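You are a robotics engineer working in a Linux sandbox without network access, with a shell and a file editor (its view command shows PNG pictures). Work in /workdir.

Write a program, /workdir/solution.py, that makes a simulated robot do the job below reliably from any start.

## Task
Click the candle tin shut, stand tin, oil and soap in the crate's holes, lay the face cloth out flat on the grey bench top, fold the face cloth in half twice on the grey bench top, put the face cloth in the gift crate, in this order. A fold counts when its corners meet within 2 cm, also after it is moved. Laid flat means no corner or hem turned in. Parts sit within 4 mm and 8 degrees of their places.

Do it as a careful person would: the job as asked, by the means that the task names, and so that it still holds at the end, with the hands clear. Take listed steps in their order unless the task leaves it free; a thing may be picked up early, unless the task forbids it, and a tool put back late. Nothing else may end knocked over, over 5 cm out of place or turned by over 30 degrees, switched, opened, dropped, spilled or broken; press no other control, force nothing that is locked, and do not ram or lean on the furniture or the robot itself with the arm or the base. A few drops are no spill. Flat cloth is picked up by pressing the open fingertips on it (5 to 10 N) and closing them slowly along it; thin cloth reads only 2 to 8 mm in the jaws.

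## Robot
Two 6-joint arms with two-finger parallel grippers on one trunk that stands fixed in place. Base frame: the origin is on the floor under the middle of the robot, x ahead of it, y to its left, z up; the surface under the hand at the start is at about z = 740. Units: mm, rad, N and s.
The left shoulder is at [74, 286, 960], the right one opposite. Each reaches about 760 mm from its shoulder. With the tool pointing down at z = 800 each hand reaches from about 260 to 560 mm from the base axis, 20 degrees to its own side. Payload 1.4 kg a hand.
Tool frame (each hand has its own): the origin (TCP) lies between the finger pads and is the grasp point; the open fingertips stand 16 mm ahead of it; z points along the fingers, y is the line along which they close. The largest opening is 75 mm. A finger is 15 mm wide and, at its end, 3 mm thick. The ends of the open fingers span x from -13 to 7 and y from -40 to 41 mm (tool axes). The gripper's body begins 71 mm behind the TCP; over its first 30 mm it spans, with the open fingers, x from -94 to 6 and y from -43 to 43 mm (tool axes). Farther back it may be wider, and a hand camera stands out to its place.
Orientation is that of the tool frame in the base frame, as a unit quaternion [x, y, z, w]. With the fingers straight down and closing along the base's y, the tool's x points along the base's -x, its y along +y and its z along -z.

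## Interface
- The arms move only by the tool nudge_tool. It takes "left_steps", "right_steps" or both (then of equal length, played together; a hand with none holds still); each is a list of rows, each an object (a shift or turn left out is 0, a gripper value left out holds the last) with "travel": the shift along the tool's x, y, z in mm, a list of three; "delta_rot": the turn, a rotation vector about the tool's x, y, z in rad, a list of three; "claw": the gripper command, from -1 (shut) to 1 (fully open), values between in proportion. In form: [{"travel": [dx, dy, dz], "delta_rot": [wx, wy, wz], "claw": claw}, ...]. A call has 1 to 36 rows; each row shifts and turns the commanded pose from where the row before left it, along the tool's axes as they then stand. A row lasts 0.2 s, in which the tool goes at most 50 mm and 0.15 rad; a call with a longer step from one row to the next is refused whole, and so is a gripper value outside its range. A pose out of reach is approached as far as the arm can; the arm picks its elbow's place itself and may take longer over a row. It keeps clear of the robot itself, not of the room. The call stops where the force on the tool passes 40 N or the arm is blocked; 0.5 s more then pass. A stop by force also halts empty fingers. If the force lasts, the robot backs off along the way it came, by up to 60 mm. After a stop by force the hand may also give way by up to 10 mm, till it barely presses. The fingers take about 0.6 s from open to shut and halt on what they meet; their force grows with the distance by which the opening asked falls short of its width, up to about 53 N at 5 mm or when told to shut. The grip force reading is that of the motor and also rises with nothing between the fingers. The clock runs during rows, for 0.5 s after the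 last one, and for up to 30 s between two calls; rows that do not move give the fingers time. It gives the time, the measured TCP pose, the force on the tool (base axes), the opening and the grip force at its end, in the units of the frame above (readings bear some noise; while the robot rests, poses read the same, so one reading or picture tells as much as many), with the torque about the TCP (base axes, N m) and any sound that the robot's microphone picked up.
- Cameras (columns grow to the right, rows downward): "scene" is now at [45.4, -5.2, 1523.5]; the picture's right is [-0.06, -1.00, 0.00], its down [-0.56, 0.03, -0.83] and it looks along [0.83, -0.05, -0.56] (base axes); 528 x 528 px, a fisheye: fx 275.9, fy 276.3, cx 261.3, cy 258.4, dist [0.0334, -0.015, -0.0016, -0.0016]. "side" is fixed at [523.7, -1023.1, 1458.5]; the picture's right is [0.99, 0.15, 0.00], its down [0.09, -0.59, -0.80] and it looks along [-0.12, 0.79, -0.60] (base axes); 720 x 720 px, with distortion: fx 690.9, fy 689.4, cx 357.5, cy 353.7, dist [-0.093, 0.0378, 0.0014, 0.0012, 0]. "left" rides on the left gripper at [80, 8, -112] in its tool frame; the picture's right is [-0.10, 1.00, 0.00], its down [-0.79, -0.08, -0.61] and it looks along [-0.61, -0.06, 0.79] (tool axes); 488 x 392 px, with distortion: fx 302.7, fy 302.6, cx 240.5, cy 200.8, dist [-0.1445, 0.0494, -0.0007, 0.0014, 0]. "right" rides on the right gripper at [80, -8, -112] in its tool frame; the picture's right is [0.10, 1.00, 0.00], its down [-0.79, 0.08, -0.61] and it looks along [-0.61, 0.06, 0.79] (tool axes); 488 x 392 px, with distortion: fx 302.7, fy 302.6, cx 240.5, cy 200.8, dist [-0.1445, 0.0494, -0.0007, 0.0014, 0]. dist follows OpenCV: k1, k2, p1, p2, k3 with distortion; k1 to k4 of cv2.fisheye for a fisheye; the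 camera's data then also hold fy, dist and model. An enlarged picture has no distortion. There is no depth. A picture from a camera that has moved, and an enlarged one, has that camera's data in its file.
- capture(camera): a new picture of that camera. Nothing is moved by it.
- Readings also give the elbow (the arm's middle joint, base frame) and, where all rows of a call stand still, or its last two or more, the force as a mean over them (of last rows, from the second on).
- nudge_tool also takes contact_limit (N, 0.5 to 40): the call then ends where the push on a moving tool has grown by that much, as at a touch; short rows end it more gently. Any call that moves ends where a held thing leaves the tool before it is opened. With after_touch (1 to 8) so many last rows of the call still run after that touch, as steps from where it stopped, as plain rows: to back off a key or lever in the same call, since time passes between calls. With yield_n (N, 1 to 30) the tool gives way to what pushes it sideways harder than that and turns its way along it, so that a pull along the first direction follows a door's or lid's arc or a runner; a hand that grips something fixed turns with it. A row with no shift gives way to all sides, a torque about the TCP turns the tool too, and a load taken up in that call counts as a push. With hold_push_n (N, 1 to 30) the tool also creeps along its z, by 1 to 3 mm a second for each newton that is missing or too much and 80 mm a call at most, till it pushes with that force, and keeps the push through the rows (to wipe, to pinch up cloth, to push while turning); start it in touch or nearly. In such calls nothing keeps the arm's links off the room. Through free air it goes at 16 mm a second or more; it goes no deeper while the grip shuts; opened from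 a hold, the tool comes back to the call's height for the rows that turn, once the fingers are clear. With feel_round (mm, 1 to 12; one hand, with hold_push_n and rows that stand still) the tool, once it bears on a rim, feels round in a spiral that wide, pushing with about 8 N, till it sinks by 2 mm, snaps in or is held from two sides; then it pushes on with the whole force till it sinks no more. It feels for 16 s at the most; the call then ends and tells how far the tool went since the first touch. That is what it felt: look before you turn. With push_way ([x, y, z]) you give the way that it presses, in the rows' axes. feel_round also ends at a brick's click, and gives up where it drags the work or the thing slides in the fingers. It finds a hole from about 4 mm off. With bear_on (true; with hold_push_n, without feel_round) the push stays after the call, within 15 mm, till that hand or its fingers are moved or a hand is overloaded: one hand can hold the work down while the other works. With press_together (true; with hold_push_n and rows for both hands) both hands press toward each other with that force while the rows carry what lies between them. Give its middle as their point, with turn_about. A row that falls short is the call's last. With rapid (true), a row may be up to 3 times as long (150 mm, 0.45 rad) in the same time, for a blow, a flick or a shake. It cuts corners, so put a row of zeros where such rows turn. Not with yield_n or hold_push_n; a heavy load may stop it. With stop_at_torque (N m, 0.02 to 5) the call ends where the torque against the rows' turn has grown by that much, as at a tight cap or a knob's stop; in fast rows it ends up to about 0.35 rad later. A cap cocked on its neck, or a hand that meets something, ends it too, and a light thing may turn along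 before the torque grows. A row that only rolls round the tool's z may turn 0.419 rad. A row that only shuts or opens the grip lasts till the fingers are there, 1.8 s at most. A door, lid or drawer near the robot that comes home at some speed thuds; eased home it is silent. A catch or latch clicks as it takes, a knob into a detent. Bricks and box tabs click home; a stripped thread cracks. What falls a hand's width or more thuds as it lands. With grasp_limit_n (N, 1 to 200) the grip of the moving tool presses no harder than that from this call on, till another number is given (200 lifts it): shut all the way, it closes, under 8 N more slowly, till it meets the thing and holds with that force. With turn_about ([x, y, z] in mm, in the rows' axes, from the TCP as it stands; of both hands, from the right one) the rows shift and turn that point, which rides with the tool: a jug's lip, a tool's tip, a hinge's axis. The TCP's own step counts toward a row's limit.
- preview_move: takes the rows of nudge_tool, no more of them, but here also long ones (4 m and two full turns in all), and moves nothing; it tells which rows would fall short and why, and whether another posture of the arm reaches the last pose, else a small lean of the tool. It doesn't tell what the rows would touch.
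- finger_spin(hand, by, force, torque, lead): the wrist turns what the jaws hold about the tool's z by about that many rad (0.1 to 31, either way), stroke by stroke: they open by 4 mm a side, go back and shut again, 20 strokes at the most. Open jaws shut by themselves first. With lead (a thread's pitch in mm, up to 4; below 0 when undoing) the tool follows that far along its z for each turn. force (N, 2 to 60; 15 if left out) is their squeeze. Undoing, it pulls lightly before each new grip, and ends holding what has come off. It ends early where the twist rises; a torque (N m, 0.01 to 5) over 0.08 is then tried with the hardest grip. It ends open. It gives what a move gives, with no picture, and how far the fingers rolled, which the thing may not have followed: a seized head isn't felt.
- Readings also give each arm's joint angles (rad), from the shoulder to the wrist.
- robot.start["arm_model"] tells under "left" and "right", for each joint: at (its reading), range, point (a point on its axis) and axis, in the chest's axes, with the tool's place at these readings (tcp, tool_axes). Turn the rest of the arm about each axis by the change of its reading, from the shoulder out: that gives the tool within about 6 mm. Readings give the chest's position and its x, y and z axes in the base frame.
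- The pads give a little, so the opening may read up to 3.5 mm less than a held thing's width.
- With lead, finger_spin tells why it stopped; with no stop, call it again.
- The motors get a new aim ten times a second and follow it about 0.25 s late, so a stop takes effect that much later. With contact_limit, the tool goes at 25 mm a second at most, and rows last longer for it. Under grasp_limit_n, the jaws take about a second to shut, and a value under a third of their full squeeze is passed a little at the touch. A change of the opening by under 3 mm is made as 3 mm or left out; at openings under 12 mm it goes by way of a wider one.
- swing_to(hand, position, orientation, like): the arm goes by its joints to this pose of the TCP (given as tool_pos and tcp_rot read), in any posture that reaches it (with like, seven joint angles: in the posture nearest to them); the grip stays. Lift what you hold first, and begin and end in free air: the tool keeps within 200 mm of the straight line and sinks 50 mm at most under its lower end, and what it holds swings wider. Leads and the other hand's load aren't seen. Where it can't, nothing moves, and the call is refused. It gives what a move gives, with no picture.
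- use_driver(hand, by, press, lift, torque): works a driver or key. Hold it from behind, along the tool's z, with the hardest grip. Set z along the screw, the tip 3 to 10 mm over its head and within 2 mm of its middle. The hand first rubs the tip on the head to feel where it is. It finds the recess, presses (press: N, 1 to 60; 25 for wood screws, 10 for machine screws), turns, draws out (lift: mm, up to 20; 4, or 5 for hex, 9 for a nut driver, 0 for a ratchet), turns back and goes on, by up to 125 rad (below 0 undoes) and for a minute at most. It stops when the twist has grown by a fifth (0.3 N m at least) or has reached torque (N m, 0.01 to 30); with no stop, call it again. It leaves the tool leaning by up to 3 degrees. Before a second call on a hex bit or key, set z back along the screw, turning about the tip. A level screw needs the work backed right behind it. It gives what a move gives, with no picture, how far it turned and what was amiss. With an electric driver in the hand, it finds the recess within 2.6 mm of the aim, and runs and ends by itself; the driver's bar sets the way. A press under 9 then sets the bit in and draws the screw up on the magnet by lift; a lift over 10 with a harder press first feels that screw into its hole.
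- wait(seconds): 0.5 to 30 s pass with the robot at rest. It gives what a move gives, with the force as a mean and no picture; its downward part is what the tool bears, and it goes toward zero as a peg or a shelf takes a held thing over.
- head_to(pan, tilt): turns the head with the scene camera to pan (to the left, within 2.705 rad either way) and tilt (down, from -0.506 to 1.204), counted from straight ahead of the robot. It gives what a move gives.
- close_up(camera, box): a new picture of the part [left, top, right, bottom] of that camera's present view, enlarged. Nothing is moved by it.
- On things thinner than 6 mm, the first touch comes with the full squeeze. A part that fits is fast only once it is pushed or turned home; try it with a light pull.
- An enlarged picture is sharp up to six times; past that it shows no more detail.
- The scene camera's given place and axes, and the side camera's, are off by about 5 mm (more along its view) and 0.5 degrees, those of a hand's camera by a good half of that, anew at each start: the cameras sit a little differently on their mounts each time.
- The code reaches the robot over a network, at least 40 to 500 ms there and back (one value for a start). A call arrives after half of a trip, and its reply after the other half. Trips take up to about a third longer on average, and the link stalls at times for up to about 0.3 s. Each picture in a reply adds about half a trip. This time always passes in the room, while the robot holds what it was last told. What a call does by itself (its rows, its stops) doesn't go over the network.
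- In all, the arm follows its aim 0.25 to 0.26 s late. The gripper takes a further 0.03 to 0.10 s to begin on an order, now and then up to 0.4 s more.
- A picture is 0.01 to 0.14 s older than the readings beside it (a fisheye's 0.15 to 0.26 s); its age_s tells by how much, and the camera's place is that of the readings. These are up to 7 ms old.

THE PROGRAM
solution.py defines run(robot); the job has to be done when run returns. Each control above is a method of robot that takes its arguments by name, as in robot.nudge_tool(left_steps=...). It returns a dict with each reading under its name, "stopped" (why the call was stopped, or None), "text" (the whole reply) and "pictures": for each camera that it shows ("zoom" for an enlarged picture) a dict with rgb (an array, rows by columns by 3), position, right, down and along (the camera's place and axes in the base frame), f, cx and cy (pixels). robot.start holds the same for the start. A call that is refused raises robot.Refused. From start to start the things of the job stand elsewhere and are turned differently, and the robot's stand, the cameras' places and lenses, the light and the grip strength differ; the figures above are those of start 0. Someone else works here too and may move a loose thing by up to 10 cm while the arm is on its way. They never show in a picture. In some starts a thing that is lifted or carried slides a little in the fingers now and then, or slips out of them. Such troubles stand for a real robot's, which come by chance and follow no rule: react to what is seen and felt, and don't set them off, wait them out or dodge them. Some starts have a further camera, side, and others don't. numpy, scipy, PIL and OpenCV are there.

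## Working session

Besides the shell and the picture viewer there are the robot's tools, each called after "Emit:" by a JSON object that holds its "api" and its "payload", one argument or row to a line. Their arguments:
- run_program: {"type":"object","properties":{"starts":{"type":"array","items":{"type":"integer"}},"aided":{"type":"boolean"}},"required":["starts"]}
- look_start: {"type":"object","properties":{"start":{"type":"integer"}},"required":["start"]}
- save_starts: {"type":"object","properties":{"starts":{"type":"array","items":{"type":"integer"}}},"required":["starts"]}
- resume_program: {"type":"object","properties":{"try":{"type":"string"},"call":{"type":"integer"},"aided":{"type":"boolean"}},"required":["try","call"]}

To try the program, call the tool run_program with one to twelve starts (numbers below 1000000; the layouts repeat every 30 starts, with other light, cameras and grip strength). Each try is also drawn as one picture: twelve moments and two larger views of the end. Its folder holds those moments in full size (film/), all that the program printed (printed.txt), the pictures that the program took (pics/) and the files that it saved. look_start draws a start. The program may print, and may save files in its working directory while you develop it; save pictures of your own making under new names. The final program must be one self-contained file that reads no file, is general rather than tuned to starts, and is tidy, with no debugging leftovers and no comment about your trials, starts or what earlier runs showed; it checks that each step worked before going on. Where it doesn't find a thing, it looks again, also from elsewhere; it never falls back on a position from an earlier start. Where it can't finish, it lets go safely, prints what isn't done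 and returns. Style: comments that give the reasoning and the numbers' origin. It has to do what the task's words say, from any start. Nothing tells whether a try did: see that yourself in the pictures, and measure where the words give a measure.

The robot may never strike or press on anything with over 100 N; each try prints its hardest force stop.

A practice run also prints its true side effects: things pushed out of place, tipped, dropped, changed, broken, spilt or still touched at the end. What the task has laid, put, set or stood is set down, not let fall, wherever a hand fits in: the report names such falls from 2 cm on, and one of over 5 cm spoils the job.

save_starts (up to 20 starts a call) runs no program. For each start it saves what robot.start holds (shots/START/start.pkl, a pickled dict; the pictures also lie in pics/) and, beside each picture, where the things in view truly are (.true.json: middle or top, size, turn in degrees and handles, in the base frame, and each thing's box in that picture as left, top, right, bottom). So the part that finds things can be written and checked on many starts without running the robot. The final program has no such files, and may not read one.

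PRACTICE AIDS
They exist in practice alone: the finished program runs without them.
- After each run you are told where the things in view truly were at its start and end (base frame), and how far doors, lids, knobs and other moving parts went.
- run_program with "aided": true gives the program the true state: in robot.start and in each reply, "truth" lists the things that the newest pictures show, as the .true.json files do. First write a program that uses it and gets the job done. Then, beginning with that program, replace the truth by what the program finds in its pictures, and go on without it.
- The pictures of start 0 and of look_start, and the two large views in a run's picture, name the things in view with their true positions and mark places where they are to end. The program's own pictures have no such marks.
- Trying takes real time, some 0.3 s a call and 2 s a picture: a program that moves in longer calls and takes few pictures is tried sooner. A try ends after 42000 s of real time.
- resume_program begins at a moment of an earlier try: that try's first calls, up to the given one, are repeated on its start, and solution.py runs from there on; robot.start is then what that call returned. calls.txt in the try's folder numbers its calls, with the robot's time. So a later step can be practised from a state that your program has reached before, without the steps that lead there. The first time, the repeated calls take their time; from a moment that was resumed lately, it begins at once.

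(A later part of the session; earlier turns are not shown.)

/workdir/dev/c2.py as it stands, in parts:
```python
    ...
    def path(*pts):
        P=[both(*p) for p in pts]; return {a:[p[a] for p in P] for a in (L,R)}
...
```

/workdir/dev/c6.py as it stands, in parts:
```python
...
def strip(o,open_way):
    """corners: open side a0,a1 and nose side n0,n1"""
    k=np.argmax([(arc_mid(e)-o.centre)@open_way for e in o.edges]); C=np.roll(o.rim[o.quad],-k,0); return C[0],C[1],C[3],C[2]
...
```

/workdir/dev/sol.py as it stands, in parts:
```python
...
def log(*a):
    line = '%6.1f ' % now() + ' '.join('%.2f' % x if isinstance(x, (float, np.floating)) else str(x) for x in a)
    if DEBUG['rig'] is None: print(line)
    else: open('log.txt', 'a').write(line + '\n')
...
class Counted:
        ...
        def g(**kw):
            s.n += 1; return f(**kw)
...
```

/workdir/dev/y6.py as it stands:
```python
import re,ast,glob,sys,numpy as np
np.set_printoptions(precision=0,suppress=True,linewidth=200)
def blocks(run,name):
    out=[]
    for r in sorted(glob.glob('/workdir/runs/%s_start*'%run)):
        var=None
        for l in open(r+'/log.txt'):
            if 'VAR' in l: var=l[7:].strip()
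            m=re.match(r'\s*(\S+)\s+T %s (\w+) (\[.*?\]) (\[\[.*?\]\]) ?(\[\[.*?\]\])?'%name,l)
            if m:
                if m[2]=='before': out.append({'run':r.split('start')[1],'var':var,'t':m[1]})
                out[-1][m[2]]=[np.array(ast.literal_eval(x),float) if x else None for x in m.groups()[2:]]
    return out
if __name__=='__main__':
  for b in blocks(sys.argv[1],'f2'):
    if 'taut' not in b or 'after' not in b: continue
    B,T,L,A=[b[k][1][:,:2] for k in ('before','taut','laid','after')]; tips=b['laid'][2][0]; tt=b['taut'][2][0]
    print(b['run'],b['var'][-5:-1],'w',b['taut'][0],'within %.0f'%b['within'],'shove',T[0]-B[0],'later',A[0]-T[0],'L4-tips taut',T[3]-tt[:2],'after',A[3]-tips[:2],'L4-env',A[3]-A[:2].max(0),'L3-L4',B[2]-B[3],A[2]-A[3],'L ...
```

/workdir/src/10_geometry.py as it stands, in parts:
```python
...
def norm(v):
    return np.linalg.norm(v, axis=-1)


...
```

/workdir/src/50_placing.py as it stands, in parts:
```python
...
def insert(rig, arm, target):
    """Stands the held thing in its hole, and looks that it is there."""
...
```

```bash
cd /workdir; cat src/30_robot.py
```

```text
# --------------------------------------------------------------- the robot
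ROW_TRAVEL, ROW_TURN, CALL_ROWS = 44.0, 0.135, 36       # a little under a row's limits
CLEARANCE = 22.0                                        # kept from everything on the way


def slight(x):
    """The pose made of a small shift x[:3] and turn x[3:]."""
    return pose(x[..., :3], rotmat(x[..., 3:]))


def slightness(T):
    return np.concatenate([T[..., :3, 3], rotvec(T[..., :3, :3])], -1)


def between(A, B, n):
    """n poses in a straight line from A (left out) to B."""
    s = np.arange(1, n + 1)[:, None] / n
    return pose(A[:3, 3] + s * (B - A)[:3, 3], A[:3, :3] @ rotmat(s * rotvec(A[:3, :3].T @ B[:3, :3])))


def rows_needed(A, B, step):
    return np.maximum(norm((B - A)[..., :3, 3]) / step,
                      norm(rotvec(np.swapaxes(A[..., :3, :3], -1, -2) @ B[..., :3, :3])) / ROW_TURN)


def claw_for(opening):
    return float(np.clip(2 * opening / WIDE_OPEN - 1, -1, 1))


class Arm:
    """What an arm's motors read and where it truly is. The two differ by `errors`: an offset of
    each joint (6), a shift of the arm's foot (3) and a shift and turn of its camera (6)."""

    def __init__(self, name, side, start):
        self.name, self.side, self.errors = name, side, np.zeros(15)
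        self.note(start)
        self.lens = start["pictures"][name]
        self.given_mount = inv(self.read) @ camera_pose(self.lens)
        self.held, self.grip = None, None       # a thing in the fingers, and its pose in the tool frame
        self.balks, self.limits = 0, []         # calls in a row that fell short, and the joint angles where any did

    def note(self, reply):
        self.read = pose(reply[self.name + "_tool_pos"], Rotation.from_quat(reply[self.name + "_tcp_rot"]).as_matrix())
        self.opening, self.force = reply[self.name + "_grip_width"], np.array(reply[self.name + "_force"])

    def true(self, read, errors):
        return shifted(forward(self.side, inverse(self.side, read) + errors[:6])[-1], errors[6:9])

    def joints(self, T):
        """The readings at which the TCP is truly at T."""
        return inverse(self.side, shifted(T, -self.errors[6:9])) - self.errors[:6]

    def at_joints(self, q):
        return shifted(forward(self.side, q + self.errors[:6])[-1], self.errors[6:9])

    @property
    def T(self):
        return self.true(self.read, self.errors)

    @property
    def mount(self):
        return self.given_mount @ slight(self.errors[9:])

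    @property
    def rest(self):
        """Beside the robot, where the arm hides nothing from the head camera."""
        way = 1.4 * self.side
        return pose(arm_base(self.side) + at_height(200 * heading(way), 40), tool(way, 0.1))

    def slack(self, T):
        """How far (rad) the joints stay at T from their stops, and from postures at which the arm
        has fallen short; below zero it is out of reach."""
        q = self.joints(T)
        stops = np.minimum(q - JOINT_RANGE[:, 0], JOINT_RANGE[:, 1] - q).min(-1)
        return np.min([stops] + [2 * (abs(q - limit).max(-1) - 0.15) for limit in self.limits], 0)

    def leeway(self, T):
        """How far (mm) the hand is at T from where the robot would halt it. It goes by its readings."""
        return gap(moved_spheres(forward(self.side, self.joints(T))[-1], HAND_BULK * (1, self.side, 1, 1)), KEEP_OUT)

    def hand(self, opening=None):
        """Spheres that cover the hand and what it holds, in the tool frame."""
        spheres = hand_spheres(self.side, self.opening if opening is None else opening)
        return np.vstack([spheres, moved_spheres(self.grip, self.held.spheres())]) if self.held else spheres

    def links(self, T):
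        return link_spheres(self.side, shifted(T, -self.errors[6:9])) + np.r_[self.errors[6:9], 0]

    def body(self, T, opening=None):
        return np.concatenate([self.links(T), moved_spheres(T, self.hand(opening))], -2)


class Rig:
    """The robot, and what it knows of the room: the bench, and the places of the things on it."""

    def __init__(self, robot):
        self.robot = robot
        self.arms = [Arm("left", 1, robot.start), Arm("right", -1, robot.start)]
        self.head_error, self.head_picture = np.zeros(6), None
        self.bench, self.places, self.cloth = None, {}, []
        self.lid_on, self.tin_shut, self.heard = False, False, ""
        self.crate_home = None                  # where the crate stood before it was slid
        self.chance = np.random.default_rng(0)  # varies choices, so that a move that fails isn't just repeated
        self.trouble = None                     # what went wrong in the last attempt at something
        self.time, self.truth, self.start = 0.0, robot.start.get("truth"), robot.start  #D
        DEBUG["rig"] = self  #D

    def other(self, arm):
        return self.arms[arm is self.arms[0]]

    def note(self, reply):
        for arm in self.arms:
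            arm.note(reply)
        self.heard += str(reply.get("heard", ""))
        self.time, self.reply, self.truth = reply["time_s"], reply, reply.get("truth")  #D
        return reply

    @contextmanager
    def attempt(self):
        """Notes whatever goes wrong within, so that the caller's loop can look again and go on."""
        try:
            yield
            self.trouble = None
        except Exception as trouble:
            self.trouble = trouble
            log("trouble", trouble if isinstance(trouble, Trouble) else traceback.format_exc())  #D

    # Pictures

    def picture(self, camera, box=None):
        if box is None:
            reply = self.robot.capture(camera=camera)
        else:
            reply = self.robot.close_up(camera=camera, box=[float(b) for b in box])
        self.truth = reply.get("truth")  #D
        return reply["pictures"][camera if box is None else "zoom"]

    def head_view(self, picture):
        return View(picture, camera_pose(picture) @ slight(self.head_error), self.bench)

    def overview(self):
        self.head_picture = self.picture("scene")
        return self.head_view(self.head_picture)

    def close_view(self, point, half):
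        """The head camera's enlarged picture of `half` mm all round a point."""
        return self.head_view(self.picture("scene", self.head_view(self.head_picture).box(point, half)))

    def hand_view(self, arm, box=None):
        picture = self.picture(arm.name, box)
        arm.read = camera_pose(picture) @ inv(arm.given_mount)
        return View(picture, arm.T @ arm.mount, self.bench, [apply(arm.T, h) for h in hand_hulls(arm.opening)])

    def hand_close_view(self, arm, point, half):
        """A hand camera's enlarged picture of `half` mm all round a point."""
        return self.hand_view(arm, View(arm.lens, arm.T @ arm.mount).box(point, half))

    # Room

    def furniture(self):
        x, y = BENCH
        return [solid(self.bench, (-x, x), (-y, y), (-60, 0)), self.wall()]

    def wall(self):
        """It stands right behind the bench."""
        return solid(self.bench, (BENCH[0], 900), (-2000, 2000), (-700, 900))

    def things(self, but=()):
        return [s for thing, T in self.places.items() if thing not in but for s in thing.solids(T)]

    def room(self, arm, T, opening=None, beside=None, solids=None):
        """The least gap that an arm, with its TCP at T, keeps from the room (or the given solids),
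        the robot's body and the other arm (whose TCP is at `beside`)."""
        body, other = arm.body(T, opening), self.other(arm)
        solids = self.furniture() + self.things() + self.cloth if solids is None else solids
        gaps = [gap(body, solids), gap(body[..., 4:, :], OWN_BODY), arm.leeway(T),
                gap_between(body[..., :3, :], body[..., 12:, :]),
                apart(arm, T, other, other.T if beside is None else beside, opening)]
        return np.min(gaps, 0)

    # Motion

    def play(self, tracks, claws=None, **options):
        """Takes each hand through its true poses, one a row. Tells whether the robot stopped early."""
        steps = {}
        for arm, track in tracks.items():
            aims = np.concatenate([arm.read[None], forward(arm.side, arm.joints(np.asarray(track)))[-1]])
            moves = inv(aims[:-1]) @ aims[1:]
            steps[arm.name + "_steps"] = rows = [
                {"travel": m[:3, 3].tolist(), "delta_rot": rotvec(m[:3, :3]).tolist()} for m in moves]
            for row, claw in zip(rows, [] if claws is None else claws):
                if claw is not None:
                    row["claw"] = float(claw)
        for first in range(0, len(rows), CALL_ROWS):
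            reply = self.note(self.robot.nudge_tool(
                **{key: value[first:first + CALL_ROWS] for key, value in steps.items()}, **options))
            for arm in tracks:
                arm.balks = (arm.balks + 1) * any(key.startswith(arm.name + " hand out of reach") for key in reply)
                arm.limits += [arm.joints(arm.T)] * (arm.balks > 0)
            if reply["stopped"] or any(arm.balks for arm in tracks):
                log("   stop:", (reply["stopped"] or "")[:90], [(a.name, a.balks, fmt(a.T), reply[a.name + "_joint angles"], self.room(a, a.T)) for a in tracks])  #D
                return True
        return False

    def move(self, goals, step=ROW_TRAVEL, opening=None, rest=0, **options):
        """Takes each hand in straight lines through its goal or list of goals, `step` mm a row,
        and lets it rest for so many rows. Tells whether the robot stopped early."""
        ways = {arm: np.concatenate([arm.T[None], np.reshape(goal, (-1, 4, 4))]) for arm, goal in goals.items()}
        counts = np.ceil(np.max([rows_needed(w[:-1], w[1:], step) for w in ways.values()], 0) + 1e-6).astype(int)
        tracks = {arm: np.concatenate([between(A, B, n) for A, B, n in zip(w, w[1:], counts)] + [w[-1:]] * rest)
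                  for arm, w in ways.items()}
        return self.play(tracks, [None if opening is None else claw_for(opening)], **options)

    def still(self, arms, claws, **options):
        """Rows that only work the fingers, or push."""
        rows = [{} if claw is None else {"claw": float(claw)} for claw in claws]
        return self.note(self.robot.nudge_tool(**{arm.name + "_steps": rows for arm in arms}, **options))

    def swing(self, arm, T):
        """Goes to a pose by the joints, into the usual posture, with no regard for the room."""
        self.note(self.robot.swing_to(hand=arm.name, position=T[:3, 3].tolist(),
                                      orientation=Rotation.from_matrix(T[:3, :3]).as_quat().tolist(),
                                      like=np.insert(arm.joints(T), 2, 0.0).tolist()))

    def unjam(self, arm):
        """An arm that keeps falling short may be caught in another posture: it is swung up and out of that."""
        self.move({arm: shifted(arm.T, UP * 60)}, 20)
        way, arm.balks = bearing(arm.T[:3, 3] - arm_base(arm.side)), 0
        self.swing(arm, pose(arm_base(arm.side) + at_height(350 * heading(way), 0), tool(way)))

    def route(self, arm, start, goal, opening, beside):
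        """Joint angles that lead to a goal, clear of everything; the shortest of straight, raised
        and random ways, or None. Near its ends a way may be as tight as they are."""
        ends = np.array([start, goal])
        low, high = JOINT_RANGE.T
        q0, q1 = arm.joints(ends)
        rng = np.random.default_rng(0)

        def raised(T, up):
            return np.clip(arm.joints(shifted(T, UP * up)), low + 0.05, high - 0.05)

        ways = [[q0, raised(start, a), raised(goal, b), q1] for a in (0, 40, 90, 150) for b in (0, 40, 90, 150)]
        for _ in range(80):
            a, b = raised(start, rng.uniform(0, 90)), raised(goal, rng.uniform(0, 90))
            via = a + (b - a) * rng.uniform(0.2, 0.8) + rng.normal(0, 0.3, 6) - (0, 0.3, 0, 0, 0, 0)
            ways.append([q0, a, np.clip(via, low + 0.05, high - 0.05), b, q1])
        tight = np.minimum(self.room(arm, ends, opening, beside), CLEARANCE) - 2
        fallback, shortfall = None, CLEARANCE / 2
        for way in sorted(ways, key=lambda w: norm(np.diff(w, axis=0) * (3, 3, 2, 1, 1, 1)).sum()):
            fine = np.vstack([np.linspace(a, b, int(abs(b - a).max() / 0.02) + 2) for a, b in zip(way, way[1:])])
            T = arm.at_joints(fine[::2])
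            wanted = (tight[:, None] + 0.3 * norm(T[:, :3, 3] - ends[:, None, :3, 3])).min(0)
            room = self.room(arm, T, opening, beside)
            short = (np.minimum(wanted, CLEARANCE) - room).max()
            if short <= 0:
                return fine
            if short < shortfall and room.min() >= min(tight.min(), CLEARANCE / 2):
                fallback, shortfall = fine, short
        return fallback

    def timed(self, arm, q, rows=0, step=ROW_TRAVEL):
        """One pose a row along joint angles, over at least so many rows."""
        T = arm.at_joints(q)
        gone = np.r_[0, np.cumsum(rows_needed(T[:-1], T[1:], step) + 1e-9)]
        at = np.linspace(0, gone[-1], max(rows, int(gone[-1]) + 1) + 1)[1:]
        return arm.at_joints(np.stack([np.interp(at, gone, column) for column in q.T], -1))

    def together(self, goals, opening, step):
        """Tracks on which both hands go to their goals at once, or None."""
        ways = {arm: self.route(arm, arm.T, T, opening, self.other(arm).rest) for arm, T in goals.items()}
        if any(q is None for q in ways.values()):
            return None
        rows = max(len(self.timed(arm, q, 0, step)) for arm, q in ways.items())
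        (a, A), (b, B) = tracks = [(arm, self.timed(arm, q, rows, step)) for arm, q in ways.items()]
        gaps = apart(a, np.r_[a.T[None], A], b, np.r_[b.T[None], B], opening)
        return [dict(tracks)] if gaps.min() > min(CLEARANCE, gaps[0] - 3, gaps[-1] - 3) else None

    def in_turn(self, legs, opening, step):
        """Tracks for a list of (arm, goal), one after the other, or None."""
        at, batches = {arm: arm.T for arm in self.arms}, []
        for arm, goal in legs:
            other = self.other(arm)
            if apart(arm, goal, other, at[other], opening) < 3:
                return None
            q = self.route(arm, at[arm], goal, opening, at[other])
            if q is None:
                return None
            at[arm] = goal
            batches.append({arm: self.timed(arm, q, 0, step)})
        return batches

    def travel(self, goals, opening=None, step=ROW_TRAVEL):
        """Takes hands to their goals through free air: together where they keep apart, else in
        turn, and with a hand that is in the way sent to its rest first."""
        for arm in self.arms:
            if arm.balks > 1:
                self.unjam(arm)
        goals = {arm: T for arm, T in goals.items() if rows_needed(arm.T, T, step) > 0.3 or opening is not None}
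        if not goals:
            return
        width = max([arm.opening for arm in goals] + [opening or 0])
        orders = [list(legs) for legs in permutations(goals.items())]
        orders += [[(self.other(legs[0][0]), self.other(legs[0][0]).rest)] + legs for legs in orders]
        batches = self.together(goals, width, step) if len(goals) == 2 else None
        for legs in orders:
            batches = batches or self.in_turn(legs, width, step)
        if not batches:
            raise Trouble("no clear way for the arms")
        for tracks in batches:
            if self.play(tracks, [claw_for(opening)] if opening is not None and set(tracks) <= set(goals) else None):
                raise Trouble("an arm was stopped on its way")

    def park(self, *arms):
        self.travel({arm: arm.rest for arm in arms or self.arms})


def apart(a, A, b, B, opening=None):
    """The gap between two arms with their TCPs at A and B. Their links count as 25 mm thicker,
    since the robot itself halts arms that come near each other."""
    def body(arm, T, hand):
        return np.concatenate([arm.links(T) + (0, 0, 0, 12.5), moved_spheres(T, hand)], -2)

    shape = np.broadcast_shapes(A.shape, B.shape)
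    A, B = (np.broadcast_to(T, shape).reshape(-1, 4, 4) for T in (A, B))
    rough = np.array([(-15, 0, -35, 95), (-50, 0, -100, 75), (65, 0, -118, 48)])
    gaps = gap_between(body(a, A, rough), body(b, B, rough))
    for i in np.nonzero(gaps < CLEARANCE)[0]:
        gaps[i] = gap_between(body(a, A[i], a.hand(opening)), body(b, B[i], b.hand(opening)))
    return gaps.reshape(shape[:-2])
```

```bash
cd /workdir; ls -d runs/03[89]* runs/04* 2>/dev/null; for d in runs/03[89]* runs/04*; do echo == $d; cat $d/printed.txt | cut -c1-200; done; python3 dev/g5.py 037 | cut -c1-220
```

```text
runs/038_start80
runs/039_start80
== runs/038_start80
start [[-38, -15, 6], [-42, -13, 11], [-51, -9, 16], [-52, -20, 24]] S 15 tip None None [568.0, -362.0]
right [ 559.2 -431.9  790.1] [-21.4  22.9  -0. ] 7.920100250408296
pressed [[-38, -15, 6], [-42, -13, 12], [-51, -9, 17], [-53, -21, 24]] S 16 tip [-83, -49] [-3, 1, 1] [568.0, -362.0]
over -3 [[-2, -22, 9], [-2, -19, 16], [-5, -12, 23], [-10, -25, 29]] S 13 tip [-38, -37] [-4, 4, 4] [568.0, -362.0]
over 5 [[-2, -22, 8], [-2, -18, 17], [-3, -8, 26], [-5, -19, 32]] S 14 tip [-31, -31] [-4, 5, 3] [569.0, -362.0]
over 13 [[-1, -21, 8], [-2, -18, 18], [-3, -8, 33], [-4, -17, 38]] S 13 tip [-24, -25] [-4, 5, 3] [569.0, -362.0]
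lifted [[-2, -22, 8], [-2, -18, 18], [-3, -8, 32], [-2, -18, 39]] S 14 tip [-12, -8] [-2, 1, -1] [569.0, -362.0]
end [[-2, -22, 8], [-2, -18, 18], [-3, -8, 32], [-2, -18, 39]] S 14 tip None None [569.0, -362.0]
== runs/039_start80
start [[-38, -15, 6], [-42, -13, 11], [-51, -9, 16], [-52, -20, 24]] S 15 tip None None [568.0, -362.0]
right [ 559.2 -414.4  790.1] [-1.9 22.9 -0. ] 10.407827678487184
pressed [[-38, -15, 7], [-42, -13, 13], [-53, -9, 18], [-54, -21, 24]] S 17 tip [-96, -60] [0, 1, 2] [568.0, -362.0]
over -20 [[-18, -20, 7], [-21, -18, 14], [-32, -14, 20], [-35, -27, 24]] S 18 tip [-71, -61] [-5, 3, 4] [569.0, -362.0]
over -5 [[-4, -14, 8], [-4, -11, 15], [-14, -6, 20], [-19, -19, 25]] S 16 tip [-52, -51] [-4, 4, 5] [569.0, -362.0]
over 2 [[-4, -14, 8], [-4, -11, 15], [-10, -4, 21], [-14, -17, 27]] S 13 tip [-47, -47] [-1, 4, 5] [569.0, -362.0]
over 9 [[-2, -18, 10], [-2, -13, 17], [-7, -4, 24], [-11, -15, 29]] S 15 tip [-41, -41] [-4, 5, 5] [569.0, -362.0]
lifted [[-2, -19, 11], [-3, -13, 19], [-6, -4, 25], [-4, -14, 32]] S 16 tip [-37, -33] [0, 0, -2] [569.0, -362.0]
end [[-2, -19, 11], [-3, -13, 19], [-6, -4, 25], [-4, -14, 32]] S 16 tip None None [569.0, -362.0]
== runs/04*
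run tilt yaw | S | rel before (L1 L2 L3) | rel after | L4-tip before, after | z after | est after
66  14 -54 |  16  19 |   2   7   9   9  15   4 |  16 -10  12  -1  14   3 |  90  63  81  68 |   5   8  14  26 |   7  -3   5  -2  13  -3  15   2
68  29  37 |  16  24 |  10  -1  12   2  15  -5 |  18  -7  14  -3  20 -13 |  87  75  88  87 |   3  12  17  27 |   3  -8   7  -9  14 -17  17   1
68  40  22 |  14  22 |   1   6   4   4  12  -2 |   0  12   2   4  12  -6 |  95  68 101  67 |   4   9  16  23 |   1  -6   5  -6   8 -11  11   4
72  29  10 |  13  17 |   7   6   5   3  -5  10 |  11  13  11   3   1   8 |  95  64  93  43 |   7  11  16  26 |   2   1   0  -8   9   4  12  11
72  29  -2 |  16  18 |  14   0  15  -5  11  -1 |  13 -13  11  -9  14 -11 |  98  47  81  58 |   4  10  19  20 |  14 -53  14 -59  15 -11  15   1
73  29  53 |  15  14 |  15  -1  13  -1  12   3 |  12  -5  12  -8  13  -3 |  88  72  98  68 |   3  10  15  25 |  10 -11   9 -15  13  -5  13   1
73  29  62 |  18  45 |  18  -1  12  -4  15  -7 |  41 -18  20  -6  21  -9 |  89  74  70  73 |   9  10  17  19 |   9 -10   5 -15  31 -18  36  -5
80  29 -48 |  21  15 |   2  21   3  13  14   5 |   5  14   7  10  11   1 |  93  58  96  46 |   6  11  16  24 |   1   9   0  -2  13  -1  14  12
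80  29 -45 |  17  20 |   6  15   1   2   9  -2 |   5  16   9  -3  12  -3 |  91  68  74  67 |   4   9  15  24 |   4  10   3 -12  10  -7  12  13
82  14 -58 |  31  37 |   7  -4  -3  10  25  -3 |  14 -17   3  -4  29 -23 |  92  71  78  72 |   3  10   8  22 |   5 -17   0  -7  24  -9  26   0
82  14 -48 |  15  22 |  -1   6   1   7  14   3 |   8  -2  11  -1  22   0 |  94  69  44  75 |   4  11  18  23 |   4 -11   2  -5  17  -4  19   2
84  40 -11 |  13  26 |  10   3  11   1  12  -4 |  20  -6  22 -13  14 -10 |  87  69  74  70 |   6  11  16  19 |   1  -6   7  -7  20 -13  22  -1
88  14 -76 |  20  18 |  20  -4  17  -6  10  -6 |   7   1  14 -10  12 -13 |  86  73  67  75 |   3  10  15  25 |   9 -10   9 -16  10 -19  11   1
88  14 -76 |  16  25 |  13   1  10  -4  11 -12 |  19 -10  11  -5  19 -16 |  91  73  51  87 |  13  14  17  18 |   8  -8   7 -21  16 -24  19   1
95  14 -18 |  14  21 |  13   0  11   0  10 -10 |   6   6   8  -5   8 -15 |  90  71  85  69 |   5  10  16  18 |   5  -9   5 -13   8 -24   8   3
95  14  -8 |  13  18 |   3  -1   6  -2   7 -11 |   7   0   9  -7  12 -14 |  93  71  83  76 |   3  11  16  22 |   0  -8   5 -13   9 -17  11   2
before   8   4   8   2  10  -2 sd   6   7   5   5   5   6
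after  10   1  11  -3  13  -7 sd   6  10   4   6   5   7
diff   2  -4   2  -5   3  -5 sd   7   8   5   4   3   3cat: 'runs/04*/printed.txt': No such file or directory
```

```bash
cd /workdir; python3 dev/g3.py 037 | cut -c1-200; cat dev/g3.py | head -40
```

```text
F1: before-lengths, shift of lower L,R | res L,R | tips-lower at laid L,R | upper-tips after
62 [3. 4.] res [ 12. -20. -14. -16.] lowmove [-1. -1. 10.  2.] land [ 58.   5.  35. -29.] aim [-47. -26. -39.  15.] hems [ 2. -3. -6.]
62 [3. 4.] res [ 10. -32. -40. -25.] lowmove [ 9. -1. -3. -3.] land [ 66.   0.   3. -51.] aim [-47. -33. -46.  23.] hems [ 2. -3. -2.]
62 [3. 4.] res [-57. -23. -64.   4.] lowmove [ 1. -1.  6.  1.] land [-10.   7. -23. -25.] aim [-46. -31. -35.  30.] hems [  3.   1. -27.]
66 [3. 4.] res [  8. -12.   3.  -7.] lowmove [1. 1. 3. 1.] land [ 53.  15.  46. -17.] aim [-44. -26. -40.  11.] hems [-2.  1. -5.]
68 [4. 4.] res [ -6. -12.   2.  -2.] lowmove [ 0.  0. -1. -2.] land [ 43.  11.  47. -14.] aim [-49. -23. -46.  10.] hems [ 3. -3. -9.]
68 [4. 4.] res [  0. -13.  -2.  -4.] lowmove [ 0.  0.  6. -1.] land [ 45.   7.  50. -18.] aim [-45. -20. -46.  13.] hems [  2.  -2. -10.]
72 [4. 4.] res [-56.  -5. -40.   1.] lowmove [0. 0. 3. 0.] land [ -9.  18.   1. -17.] aim [-47. -23. -38.  18.] hems [-2. -1. -6.]
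72 [5. 4.] res [ 11. -20.  -1.   2.] lowmove [0. 2. 2. 0.] land [ 57.  -1.  37. -15.] aim [-46. -17. -36.  17.] hems [  1.  -6. -22.]
72 [4. 4.] res [ 3. -5. -5. -1.] lowmove [0. 0. 5. 3.] land [ 49.  16.  39. -13.] aim [-46. -21. -39.  15.] hems [ 3. -7. -7.]
73 [4. 4.] res [-56.  -7. -20.   0.] lowmove [ 0.  0. -4. -2.] land [ -8.  15.  22. -13.] aim [-48. -22. -46.  11.] hems [ 1. -8. -4.]
73 [5. 4.] res [ 6. -5. -1.  3.] lowmove [ 3. -1. -7. -2.] land [ 57.  16.  36. -11.] aim [-48. -22. -44.  12.] hems [ 3.  0. -6.]
73 [4. 4.] res [-6. -3. -2.  6.] lowmove [ 3. -1.  1.  0.] land [ 48.  20.  40. -11.] aim [-51. -24. -41.  17.] hems [-2. -3. -8.]
80 [4. 4.] res [ 6. -5. -9.  0.] lowmove [3. 0. 5. 2.] land [ 50.  17.  32. -14.] aim [-41. -22. -36.  16.] hems [ 2.  0. -6.]
80 [4. 4.] res [  8. -22. -10.  -1.] lowmove [1. 0. 0. 1.] land [ 62.   3.  34. -11.] aim [-53. -25. -44.  11.] hems [ -1.  -2. -21.]
80 [4. 4.] res [  0. -13. -15.   4.] lowmove [1. 0. 0. 0.] land [55. 14. 33. -7.] aim [-54. -27. -48.  11.] hems [  2.  -1. -15.]
82 [4. 4.] res [  4. -23.   3.   5.] lowmove [0. 0. 3. 1.] land [ 55.   8.  53. -15.] aim [-51. -31. -47.  21.] hems [-10.   2. -28.]
82 [4. 4.] res [ 1. -4. 14. 10.] lowmove [ 0.  0.  2. -1.] land [56. 19. 59. -6.] aim [-55. -23. -43.  15.] hems [ -3.  -2. -12.]
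82 [4. 5.] res [ 7. -9.  0. -2.] lowmove [0. 0. 4. 1.] land [ 61.  16.  52. -11.] aim [-54. -25. -48.  10.] hems [  1. -11.  -9.]
84 [3. 3.] res [ -5. -12.   2.  -3.] lowmove [-4.  2.  4.  0.] land [ 42.  16.  47. -16.] aim [-51. -26. -41.  13.] hems [ 2. -2. -7.]
84 [3. 4.] res [ 0. -4. -2.  0.] lowmove [ 1. -1. -1. -1.] land [ 43.  19.  41. -11.] aim [-42. -24. -44.  10.] hems [ 3. -7. -7.]
85 [4. 2.] res [  0. -37. -47.  14.] lowmove [ 0.  0. -1.  0.] land [ 57. -12.  24.   0.] aim [-57. -25. -72.  14.] hems [  2.  -9. -43.]
88 [4. 4.] res [-6. -9. -4.  2.] lowmove [-1.  1.  7.  1.] land [ 37.  15.  39. -12.] aim [-44. -23. -36.  15.] hems [  2. -13. -10.]
88 [4. 5.] res [-13.  -8. -11.   4.] lowmove [ 0.  0. -1.  0.] land [ 31.  16.  28. -11.] aim [-44. -24. -40.  15.] hems [  1.  -1. -11.]
95 [4. 4.] res [-11. -10.  -1.   2.] lowmove [ 0.  0. -2.  0.] land [ 29.  15.  36. -11.] aim [-40. -25. -39.  13.] hems [  2. -12. -11.]
95 [4. 4.] res [ -7. -12.  -5.  -4.] lowmove [0. 0. 3. 0.] land [ 36.  12.  38. -17.] aim [-43. -24. -40.  13.] hems [ 3. -4. -8.]
[ -6. -13. -11.  -0.   1.   0.   2.   0.  42.  12.  34. -15. -48. -24. -43.  15.   1.  -4. -12.]
[20.  9. 18.  8.  2.  1.  4.  1. 21.  8. 18.  9.  4.  3.  7.  4.  3.  4.  9.]
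66 [4.] shift [-6. -0.] miss [ 2. -6.] L2-L1 [7. 1.] L3-L4 [15.  4.] was [12.  7.] land [42. 67.] grip [ 16. -68.] aim [-46. -73.]
68 [8.] shift [-10.   1.] miss [-4. -3.] L2-L1 [2. 2.] L3-L4 [15. -4.] was [12. -6.] land [38. 74.] grip [ 14. -75.] aim [-52. -76.]
68 [6.] shift [-8. -2.] miss [ 4. -6.] L2-L1 [ 4. -2.] L3-L4 [11. -2.] was [14.  0.] land [44. 73.] grip [  9. -72.] aim [-48. -80.]
72 [6.] shift [-8.  2.] miss [-8.  0.] L2-L1 [-1. -4.] L3-L4 [-4.  9.] was [20. 12.] land [37. 74.] grip [ 10. -76.] aim [-53. -72.]
72 [8.] shift [-4.  0.] miss [-9.  2.] L2-L1 [ 1. -5.] L3-L4 [11. -1.] was [6. 3.] land [46. 74.] grip [ 15. -74.] aim [-58. -72.]
73 [9.] shift [-10.   4.] miss [-8.  2.] L2-L1 [-2.  0.] L3-L4 [12.  3.] was [4. 6.] land [38. 78.] grip [ 16. -77.] aim [-56. -71.]
73 [8.] shift [-4.  0.] miss [-7. -2.] L2-L1 [-6. -3.] L3-L4 [16. -8.] was [ 3. -6.] land [47. 77.] grip [ 16. -79.] aim [-58. -78.]
80 [8.] shift [-10.   2.] miss [  4. -14.] L2-L1 [ 1. -8.] L3-L4 [14.  5.] was [5. 6.] land [49. 66.] grip [ 16. -68.] aim [-54. -78.]
80 [6.] shift [-12.   2.] miss [  0. -10.] L2-L1 [ -5. -13.] L3-L4 [ 8. -2.] was [14.  0.] land [42. 70.] grip [ 13. -78.] aim [-54. -78.]
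82 [8.] shift [-10.  -2.] miss [12. -4.] L2-L1 [-10.  14.] L3-L4 [25. -2.] was [4. 1.] land [56. 74.] grip [ 15. -76.] aim [-54. -80.]
82 [7.] shift [-10.   0.] miss [ 6. -6.] L2-L1 [2. 1.] L3-L4 [15.  2.] was [9. 6.] land [48. 78.] grip [ 14. -78.] aim [-51. -83.]
84 [8.] shift [-10.  -2.] miss [-4. -6.] L2-L1 [4. 3.] L3-L4 [ 7. -7.] was [13. -5.] land [32. 68.] grip [ 20. -66.] aim [-44. -76.]
84 [8.] shift [-4. -2.] miss [-5. -4.] L2-L1 [ 1. -1.] L3-L4 [11. -3.] was [ 4. -1.] land [42. 68.] grip [ 23. -68.] aim [-50. -74.]
88 [7.] shift [-8.  0.] miss [-14.   2.] L2-L1 [-3. -2.] L3-L4 [10. -6.] was [ 9. -6.] land [33. 74.] grip [ 18. -69.] aim [-54. -72.]
88 [7.] shift [-7.  4.] miss [-6. -4.] L2-L1 [-3. -5.] L3-L4 [ 11. -12.] was [  9. -13.] land [42. 72.] grip [ 18. -68.] aim [-56. -72.]
95 [8.] shift [-6. -1.] miss [-6. -5.] L2-L1 [-3. -1.] L3-L4 [ 10. -11.] was [  9. -11.] land [41. 70.] grip [ 16. -64.] aim [-54. -76.]
95 [7.] shift [-9. -1.] miss [-1. -4.] L2-L1 [ 3. -1.] L3-L4 [  7. -10.] was [12. -7.] land [42. 69.] grip [ 14. -64.] aim [-52. -74.]
[ -7.9   0.4  -2.5  -3.9  -0.5  -1.4  11.4  -2.6   9.4  -0.8  42.2  72.   15.5 -71.8 -52.6 -75.5]
[2.4 1.9 6.3 4.2 4.1 5.4 5.7 5.8 4.5 6.7 5.8 3.8 3.2 5.  3.7 3.4]
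import sys; sys.path.insert(0,'dev')
from y6 import *
R=sys.argv[1]
print('F1: before-lengths, shift of lower L,R | res L,R | tips-lower at laid L,R | upper-tips after')
rows=[]
for b in blocks(R,'f1'):
    if 'after' not in b or 'laid' not in b: continue
    B,H,L,A=[b[k][1][:,:2] for k in ('before','hung','laid','after')]; t=b['laid'][2][:,:2]
    r=np.r_[A[0]-A[3],A[1]-A[2],A[3]-H[3],A[2]-H[2],A[0]-t[0],A[1]-t[1],t[0]-H[3],t[1]-H[2],np.linalg.norm(B[0]-B[1])-296,np.linalg.norm(B[2]-B[3])-296,np.linalg.norm(A[0]-A[1])-296]; rows.append(r)
    print(b['run'],b['laid'][0],'res',r[:4],'lowmove',r[4:8],'land',r[8:12],'aim',r[12:16],'hems',r[16:])
print(np.mean(rows,0).round(1)); print(np.std(rows,0).round(1))
rows=[]
for b in blocks(R,'f2'):
    if 'after' not in b or 'laid' not in b: continue
    B,P,L,A=[b[k][1][:,:2] for k in ('before','pinched','laid','after')]; t=b['laid'][2][0,:2]; tp=b['pinched'][2][0,:2]
    r=np.r_[A[:2].mean(0)-B[:2].mean(0),A[2:].mean(0)-A[:2].mean(0),A[1]-A[0],A[2]-A[3],B[2]-B[3],A[2:].mean(0)-t,tp-B[2:].mean(0),t-B[:2].mean(0)]; rows.append(r)
    print(b['run'],b['laid'][0],'shift',r[:2],'miss',r[2:4],'L2-L1',r[4:6],'L3-L4',r[6:8],'was',r[8:10],'land',r[10:12],'grip',r[12:14],'aim',r[14:16])
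np.set_printoptions(precision=1); print(np.mean(rows,0).round(1)); print(np.std(rows,0).round(1))
```

```bash
cd /workdir; cat dev/g5.py; cat dev/y6.py; grep -h -A1 -B3 CHANCE runs/037_start80/log.txt | cut -c1-220 | head -24; grep -n "def trace" -A14 dev/debug.py; grep -n "def watch" -A14 dev/debug.py
```

```text
import sys,re,glob; sys.path.insert(0,'dev')
import numpy as np
from y6 import blocks
R_=sys.argv[1]; car={}; ch={}
for r in sorted(glob.glob('runs/%s_start*'%R_)):
    L=open(r+'/log.txt').read().split('\n'); s=r.split('start')[1]
    for i,l in enumerate(L):
        if 'T st before' in l:
            car[(s,l.split()[0])]=L[i-1]; ch[(s,l.split()[0])]=[x for x in L[i:i+25] if 'CHANCE' in x][:1]
rel=lambda X:(X[:,:2]-X[3,:2]); I=lambda x:' '.join('%3d'%v for v in np.round(np.ravel(x)))
sp=lambda X:np.linalg.norm(X[:,None,:2]-X[:,:2],axis=-1).max(); D=[];RB=[];RA=[]
print('run tilt yaw | S | rel before (L1 L2 L3) | rel after | L4-tip before, after | z after | est after')
for b in blocks(R_,'st'):
    if 'after' not in b or 'laid' not in b: continue
    n=[float(x) for x in re.findall(r'-?\d+\.?\d*',car[(b['run'],b['t'])])]
    Bf,P,Ld,Af=[b[k][1] for k in ('before','pinched','laid','after')]; c=ch[(b['run'],b['t'])]
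    est=[int(x) for x in re.findall(r'-?\d+',c[0].split('CHANCE')[1][5:])] if c else []
    print(b['run'],I([n[2],(n[11]-n[6]+180)%360-180]),'|',I([sp(Bf),sp(Af)]),'|',I(rel(Bf)[:3]),'|',I(rel(Af)[:3]),'|',I([Bf[3,:2],Af[3,:2]]),'|',I(Af[:,2]),'|',I(est[:6]+est[8:]))
    if sp(Af)<30: D.append((rel(Af)-rel(Bf))[:3]); RB.append(rel(Bf)[:3]); RA.append(rel(Af)[:3])
for n,X in (('before',RB),('after',RA),('diff',D)): print(n,I(np.mean(X,0)),'sd',I(np.std(X,0)))
import re,ast,glob,sys,numpy as np
np.set_printoptions(precision=0,suppress=True,linewidth=200)
def blocks(run,name):
    out=[]
    for r in sorted(glob.glob('/workdir/runs/%s_start*'%run)):
        var=None
        for l in open(r+'/log.txt'):
            if 'VAR' in l: var=l[7:].strip()
            m=re.match(r'\s*(\S+)\s+T %s (\w+) (\[.*?\]) (\[\[.*?\]\]) ?(\[\[.*?\]\])?'%name,l)
            if m:
                if m[2]=='before': out.append({'run':r.split('start')[1],'var':var,'t':m[1]})
                out[-1][m[2]]=[np.array(ast.literal_eval(x),float) if x else None for x in m.groups()[2:]]
    return out
if __name__=='__main__':
  for b in blocks(sys.argv[1],'f2'):
    if 'taut' not in b or 'after' not in b: continue
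    B,T,L,A=[b[k][1][:,:2] for k in ('before','taut','laid','after')]; tips=b['laid'][2][0]; tt=b['taut'][2][0]
    print(b['run'],b['var'][-5:-1],'w',b['taut'][0],'within %.0f'%b['within'],'shove',T[0]-B[0],'later',A[0]-T[0],'L4-tips taut',T[3]-tt[:2],'after',A[3]-tips[:2],'L4-env',A[3]-A[:2].max(0),'L3-L4',B[2]-B[3],A[2]-A[3],'L2-L1',B[1]-B[0],A[1]-A[0])
 385.9 extent [158.6 149.7] 0.24
 385.9   T f2 after [43.8] [[-8, 3, 9], [-7, -5, 12], [4, -13, 16], [-10, -18, 22]] RES [[1, -8], [12, -16], [-2, -21]] SPREAD 21
 385.9 look down right 0.52
 390.9 CHANCE 0.44 [[3, 17], [0, 4], [14, 6], [0, 0]] env [16, 19]
 390.9 CHECKPOINT quarter0 call 199
--
 448.8 extent [144.8 150.7] 0.19
 448.8   T st after [74.8] [[101, 60, 6], [103, 56, 11], [107, 47, 16], [96, 46, 24]] RES [[2, -3], [6, -13], [-5, -14]] SPREAD 15
 448.8 look down right 1.48
 452.7 CHANCE 0.50 [[1, 9], [0, -2], [13, -1], [0, 0]] env [14, 12]
 452.7 CHECKPOINT stowed0 call 217
--
 779.5 extent [152.8 156.2] 0.24
 779.5   T f2 after [44.5] [[-9, 7, 3], [-14, -6, 11], [-7, -10, 15], [-15, -8, 25]] RES [[-4, -13], [3, -17], [-5, -15]] SPREAD 17
 779.5 look down right 0.52
 784.8 CHANCE 0.50 [[6, 13], [3, -5], [8, 0], [0, 0]] env [11, 16]
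 784.8 CHECKPOINT quarter2 call 326
--
 835.9 extent [150.2 156.4] 0.20
 835.9   T st after [73.2] [[79, 83, 4], [83, 64, 9], [86, 64, 15], [74, 67, 24]] RES [[4, -18], [7, -19], [-5, -16]] SPREAD 20
 835.9 look down right 0.06
 842.3 CHANCE 0.17 [[4, 10], [3, -12], [10, -7], [0, 0]] env [12, 13]
 842.3 CHECKPOINT stowed2 call 344
78:def trace(rig, tag):
79-    if 'frame' not in DEBUG or not len(true_corners(rig)): return
80-    F, order, name, arms, carry = DEBUG['frame']
81-    if name == 'st' and tag in ('hung', 'laid', 'after'): F = carry.site
82-    C = apply(inv(F), true_corners(rig)[order]); P = C[:, :2]
83-    log('  T', name, tag, [a.opening for a in arms], ints(C), [ints(apply(inv(F), fingertips(a.T))) for a in arms] if tag != 'after' else
84-        'RES L %s R %s' % (ints(C[0] - C[3]), ints(C[1] - C[2])) if name == 'f1' else 'RES %s SPREAD %.0f' % (ints(P[1:] - P[0]), norm(P[:, None] - P).max()))
85-    if name + ' ' + tag in DEBUG.get('hand', ()): save_view(rig, rig.hand_view(arms[0]), name + '_hand_' + tag, F=F, order=order)
86-    if name + ' ' + tag in DEBUG.get('head', ()): save_view(rig, rig.close_view(fingertips(arms[0].T), 150), name + '_head_' + tag, F=F, order=order)
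87-    if tag == 'after': del DEBUG['frame']
88-def draw_outline(o, size=390, C=(), note=''):
89-    half = max(norm(o.rim - o.centre).max() + 15, 130); cell = 2 * half / size
90-    im, grid = plan_view(o.view, o.view.rgb, o.centre, half, cell, TABLE + 3); im = np.ascontiguousarray(im[::-1, ::-1]).astype(np.uint8)
91-    P = lambda p: tuple(int(v) for v in (o.centre + half - np.asarray(p)[:2])[::-1] / cell)
92-    for p in o.rim[::2]: cv2.circle(im, P(p), 0, (0, 255, 255))
72:def watch(rig, carry, name, F, corners=None):
73-    log_carry(carry); C = true_corners(rig)
74-    if not len(C): return
75-    if corners is not None: DEBUG['idx'] = [int(np.argmin(norm(C[:, :2] - q))) for q in corners]
76-    ia, ib, ic, id_ = DEBUG['idx']; order = DEBUG['idx'] if name == 'f1' else [ic, ib, ia, id_] if DEBUG['side'] > 0 else [id_, ia, ib, ic]
77-    DEBUG['frame'] = (F, order, name, sorted(carry.holds, key=lambda a: -a.side), carry); trace(rig, 'before')
78-def trace(rig, tag):
79-    if 'frame' not in DEBUG or not len(true_corners(rig)): return
80-    F, order, name, arms, carry = DEBUG['frame']
81-    if name == 'st' and tag in ('hung', 'laid', 'after'): F = carry.site
82-    C = apply(inv(F), true_corners(rig)[order]); P = C[:, :2]
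83-    log('  T', name, tag, [a.opening for a in arms], ints(C), [ints(apply(inv(F), fingertips(a.T))) for a in arms] if tag != 'after' else
84-        'RES L %s R %s' % (ints(C[0] - C[3]), ints(C[1] - C[2])) if name == 'f1' else 'RES %s SPREAD %.0f' % (ints(P[1:] - P[0]), norm(P[:, None] - P).max()))
85-    if name + ' ' + tag in DEBUG.get('hand', ()): save_view(rig, rig.hand_view(arms[0]), name + '_hand_' + tag, F=F, order=order)
86-    if name + ' ' + tag in DEBUG.get('head', ()): save_view(rig, rig.close_view(fingertips(arms[0].T), 150), name + '_head_' + tag, F=F, order=order)
```

```bash
cd /workdir; cat > dev/g6.py <<'E'
import sys,re,glob,ast; sys.path.insert(0,'dev')
import numpy as np
np.set_printoptions(precision=1,suppress=True,linewidth=200)
I=lambda x:' '.join('%3d'%v for v in np.round(np.ravel(x)))
for name in ('f2','st','sq'):
  E=[];V=[]
  for r in sorted(glob.glob('runs/%s_start*'%sys.argv[1])):
    L=open(r+'/log.txt').read().split('\n')
    for i,l in enumerate(L):
        m=re.search(r'T %s after \[.*?\] (\[\[.*?\]\])'%name,l)
        c=[x for x in L[i:i+4] if 'CHANCE' in x] if m else 0
        if not c: continue
        C=np.array(ast.literal_eval(m[1]),float)[:,:2]; C-=C[3]; g=re.search(r'CHANCE (\S+) (\[\[.*?\]\]) env (\[.*?\])',c[0]); est=np.array(ast.literal_eval(g[2])); env=np.array(ast.literal_eval(g[3]))
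        S=np.linalg.norm(C[:,None]-C,axis=-1).max()
        print(name,r[-2:],'S %2.0f'%S,'ch',g[1],'| true',I(C[:3]),'| est',I(est[:3]),'| env true',I(C.max(0)),'seen',I(env))
        if abs(est-C).max()<25: E.append((est-C)[:3]); V.append(env-C.max(0))
  if E: print(name,'est-true',I(np.mean(E,0)),'sd',I(np.std(E,0)),'env',np.mean(V,0),np.std(V,0))
E
python3 dev/g6.py 037; grep -h SEEN1 runs/037*/log.txt | cut -c8- | python3 -c "
import sys,ast,numpy as np
X=np.array([ast.literal_eval(l.split('SEEN1')[1].strip()) for l in sys.stdin]); print(X.mean(0).round(1).tolist(),X.std(0).round(1).tolist())"
```

```text
f2 66 S 16 ch 0.97 | true   2   7   9   8  15   4 | est   9   5   5   6  10   6 | env true  15   8 seen  16   8
f2 68 S 16 ch 0.90 | true  10   0  12   2  15  -4 | est   5  -1   6  -2   9 -10 | env true  15   2 seen  14   3
f2 68 S 14 ch 0.99 | true   0   6   4   4  11  -2 | est   3   1   6   1   5  -4 | env true  11   6 seen  11   5
f2 72 S 12 ch 0.96 | true   7   6   6   2  -4   9 | est   3   6   0  -1   5   7 | env true   7   9 seen   9   9
f2 72 S 16 ch 0.00 | true  14   0  15  -5  11  -1 | est  19 -46  18 -52  16  -5 | env true  15   0 seen  19   1
f2 73 S 15 ch 0.79 | true  15  -1  13  -1  12   3 | est  14  -3  11  -8  14   3 | env true  15   3 seen  17   5
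f2 73 S 18 ch 0.42 | true  18  -1  12  -4  16  -8 | est  11  -4   5  -8  17 -12 | env true  18   0 seen  19   1
f2 80 S 21 ch 0.44 | true   2  21   3  13  14   5 | est   3  17   0   4  14   6 | env true  14  21 seen  16  19
f2 80 S 17 ch 0.50 | true   6  15   1   2   8  -2 | est   6  13   3  -5   8   0 | env true   8  15 seen  11  16
f2 82 S 31 ch 0.10 | true   6  -4  -4  10  25  -2 | est   7 -10   0   0  21  -2 | env true  25  10 seen  25   2
f2 82 S 16 ch 0.88 | true   0   6   2   7  15   2 | est   5  -4   2   2  13   4 | env true  15   7 seen  16   8
f2 84 S 11 ch 1.00 | true   5   1   9   4   7  -7 | est   3  -1   6   1   7  -3 | env true   9   4 seen   9   3
f2 84 S 11 ch 0.89 | true  10   3  11   2  11  -3 | est   3   2   7   0  13  -6 | env true  11   3 seen  14   2
f2 88 S 20 ch 0.66 | true  20  -4  17  -6  10  -6 | est  14  -4  12  -9  11 -12 | env true  20   0 seen  18   2
f2 88 S 16 ch 0.35 | true  13   1  10  -4  11 -12 | est   9  -1   7 -14  11 -17 | env true  13   1 seen  15   2
f2 95 S 15 ch 0.41 | true  13   0  10  -1  10 -11 | est   9  -3   7  -6  11 -18 | env true  13   0 seen  13   1
f2 95 S 12 ch 0.94 | true   3  -1   6  -2   7 -10 | est   2  -1   5  -6   7 -10 | env true   7   0 seen   9   1
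f2 est-true  -2  -3  -2  -5   0  -2 sd   4   3   3   3   4   3 env [ 1.  -0.1] [1.4 2.3]
st 66 S 19 ch 0.93 | true  16 -10  12  -1  14   3 | est   7  -3   5  -2  13  -3 | env true  16   3 seen  15   2
st 68 S 24 ch 0.25 | true  18  -7  14  -3  20 -13 | est   3  -8   7  -9  14 -17 | env true  20   0 seen  17   1
st 68 S 22 ch 0.79 | true   0  12   2   4  12  -6 | est   1  -6   5  -6   8 -11 | env true  12  12 seen  11   4
st 72 S 17 ch 0.58 | true  11  13  11   3   1   8 | est   2   1   0  -8   9   4 | env true  11  13 seen  12  11
st 72 S 18 ch 0.00 | true  13 -13  11  -9  14 -11 | est  14 -53  14 -59  15 -11 | env true  14   0 seen  15   1
st 73 S 14 ch 0.54 | true  12  -5  12  -8  13  -3 | est  10 -11   9 -15  13  -5 | env true  13   0 seen  13   1
st 73 S 45 ch 0.00 | true  41 -18  20  -6  21  -9 | est   9 -10   5 -15  31 -18 | env true  41   0 seen  36  -5
st 80 S 15 ch 0.50 | true   5  14   7  10  11   1 | est   1   9   0  -2  13  -1 | env true  11  14 seen  14  12
st 80 S 20 ch 0.17 | true   5  16   9  -3  12  -3 | est   4  10   3 -12  10  -7 | env true  12  16 seen  12  13
st 82 S 37 ch 0.01 | true  14 -17   3  -4  29 -23 | est   5 -17   0  -7  24  -9 | env true  29   0 seen  26   0
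st 82 S 22 ch 0.45 | true   8  -2  11  -1  22   0 | est   4 -11   2  -5  17  -4 | env true  22   0 seen  19   2
st 84 S 26 ch 0.10 | true  20  -6  22 -13  14 -10 | est   1  -6   7  -7  20 -13 | env true  22   0 seen  22  -1
st 88 S 18 ch 0.26 | true   7   1  14 -10  12 -13 | est   9 -10   9 -16  10 -19 | env true  14   1 seen  11   1
st 88 S 25 ch 0.01 | true  19 -10  11  -5  19 -16 | est   8  -8   7 -21  16 -24 | env true  19   0 seen  19   1
st 95 S 21 ch 0.10 | true   6   6   8  -5   8 -15 | est   5  -9   5 -13   8 -24 | env true   8   6 seen   8   3
st 95 S 18 ch 0.44 | true   7   0   9  -7  12 -14 | est   0  -8   5 -13   9 -17 | env true  12   0 seen  11   2
st est-true  -6  -6  -6  -7  -1  -3 sd   6   7   4   5   4   5 env [-0.8 -0.9] [1.7 2.5]
[[-3.5, 1.6], [-5.4, 2.5], [-7.4, 3.4], [-4.4, 3.7]] [[3.9, 2.6], [2.5, 2.0], [4.5, 2.2], [4.9, 2.1]]
```

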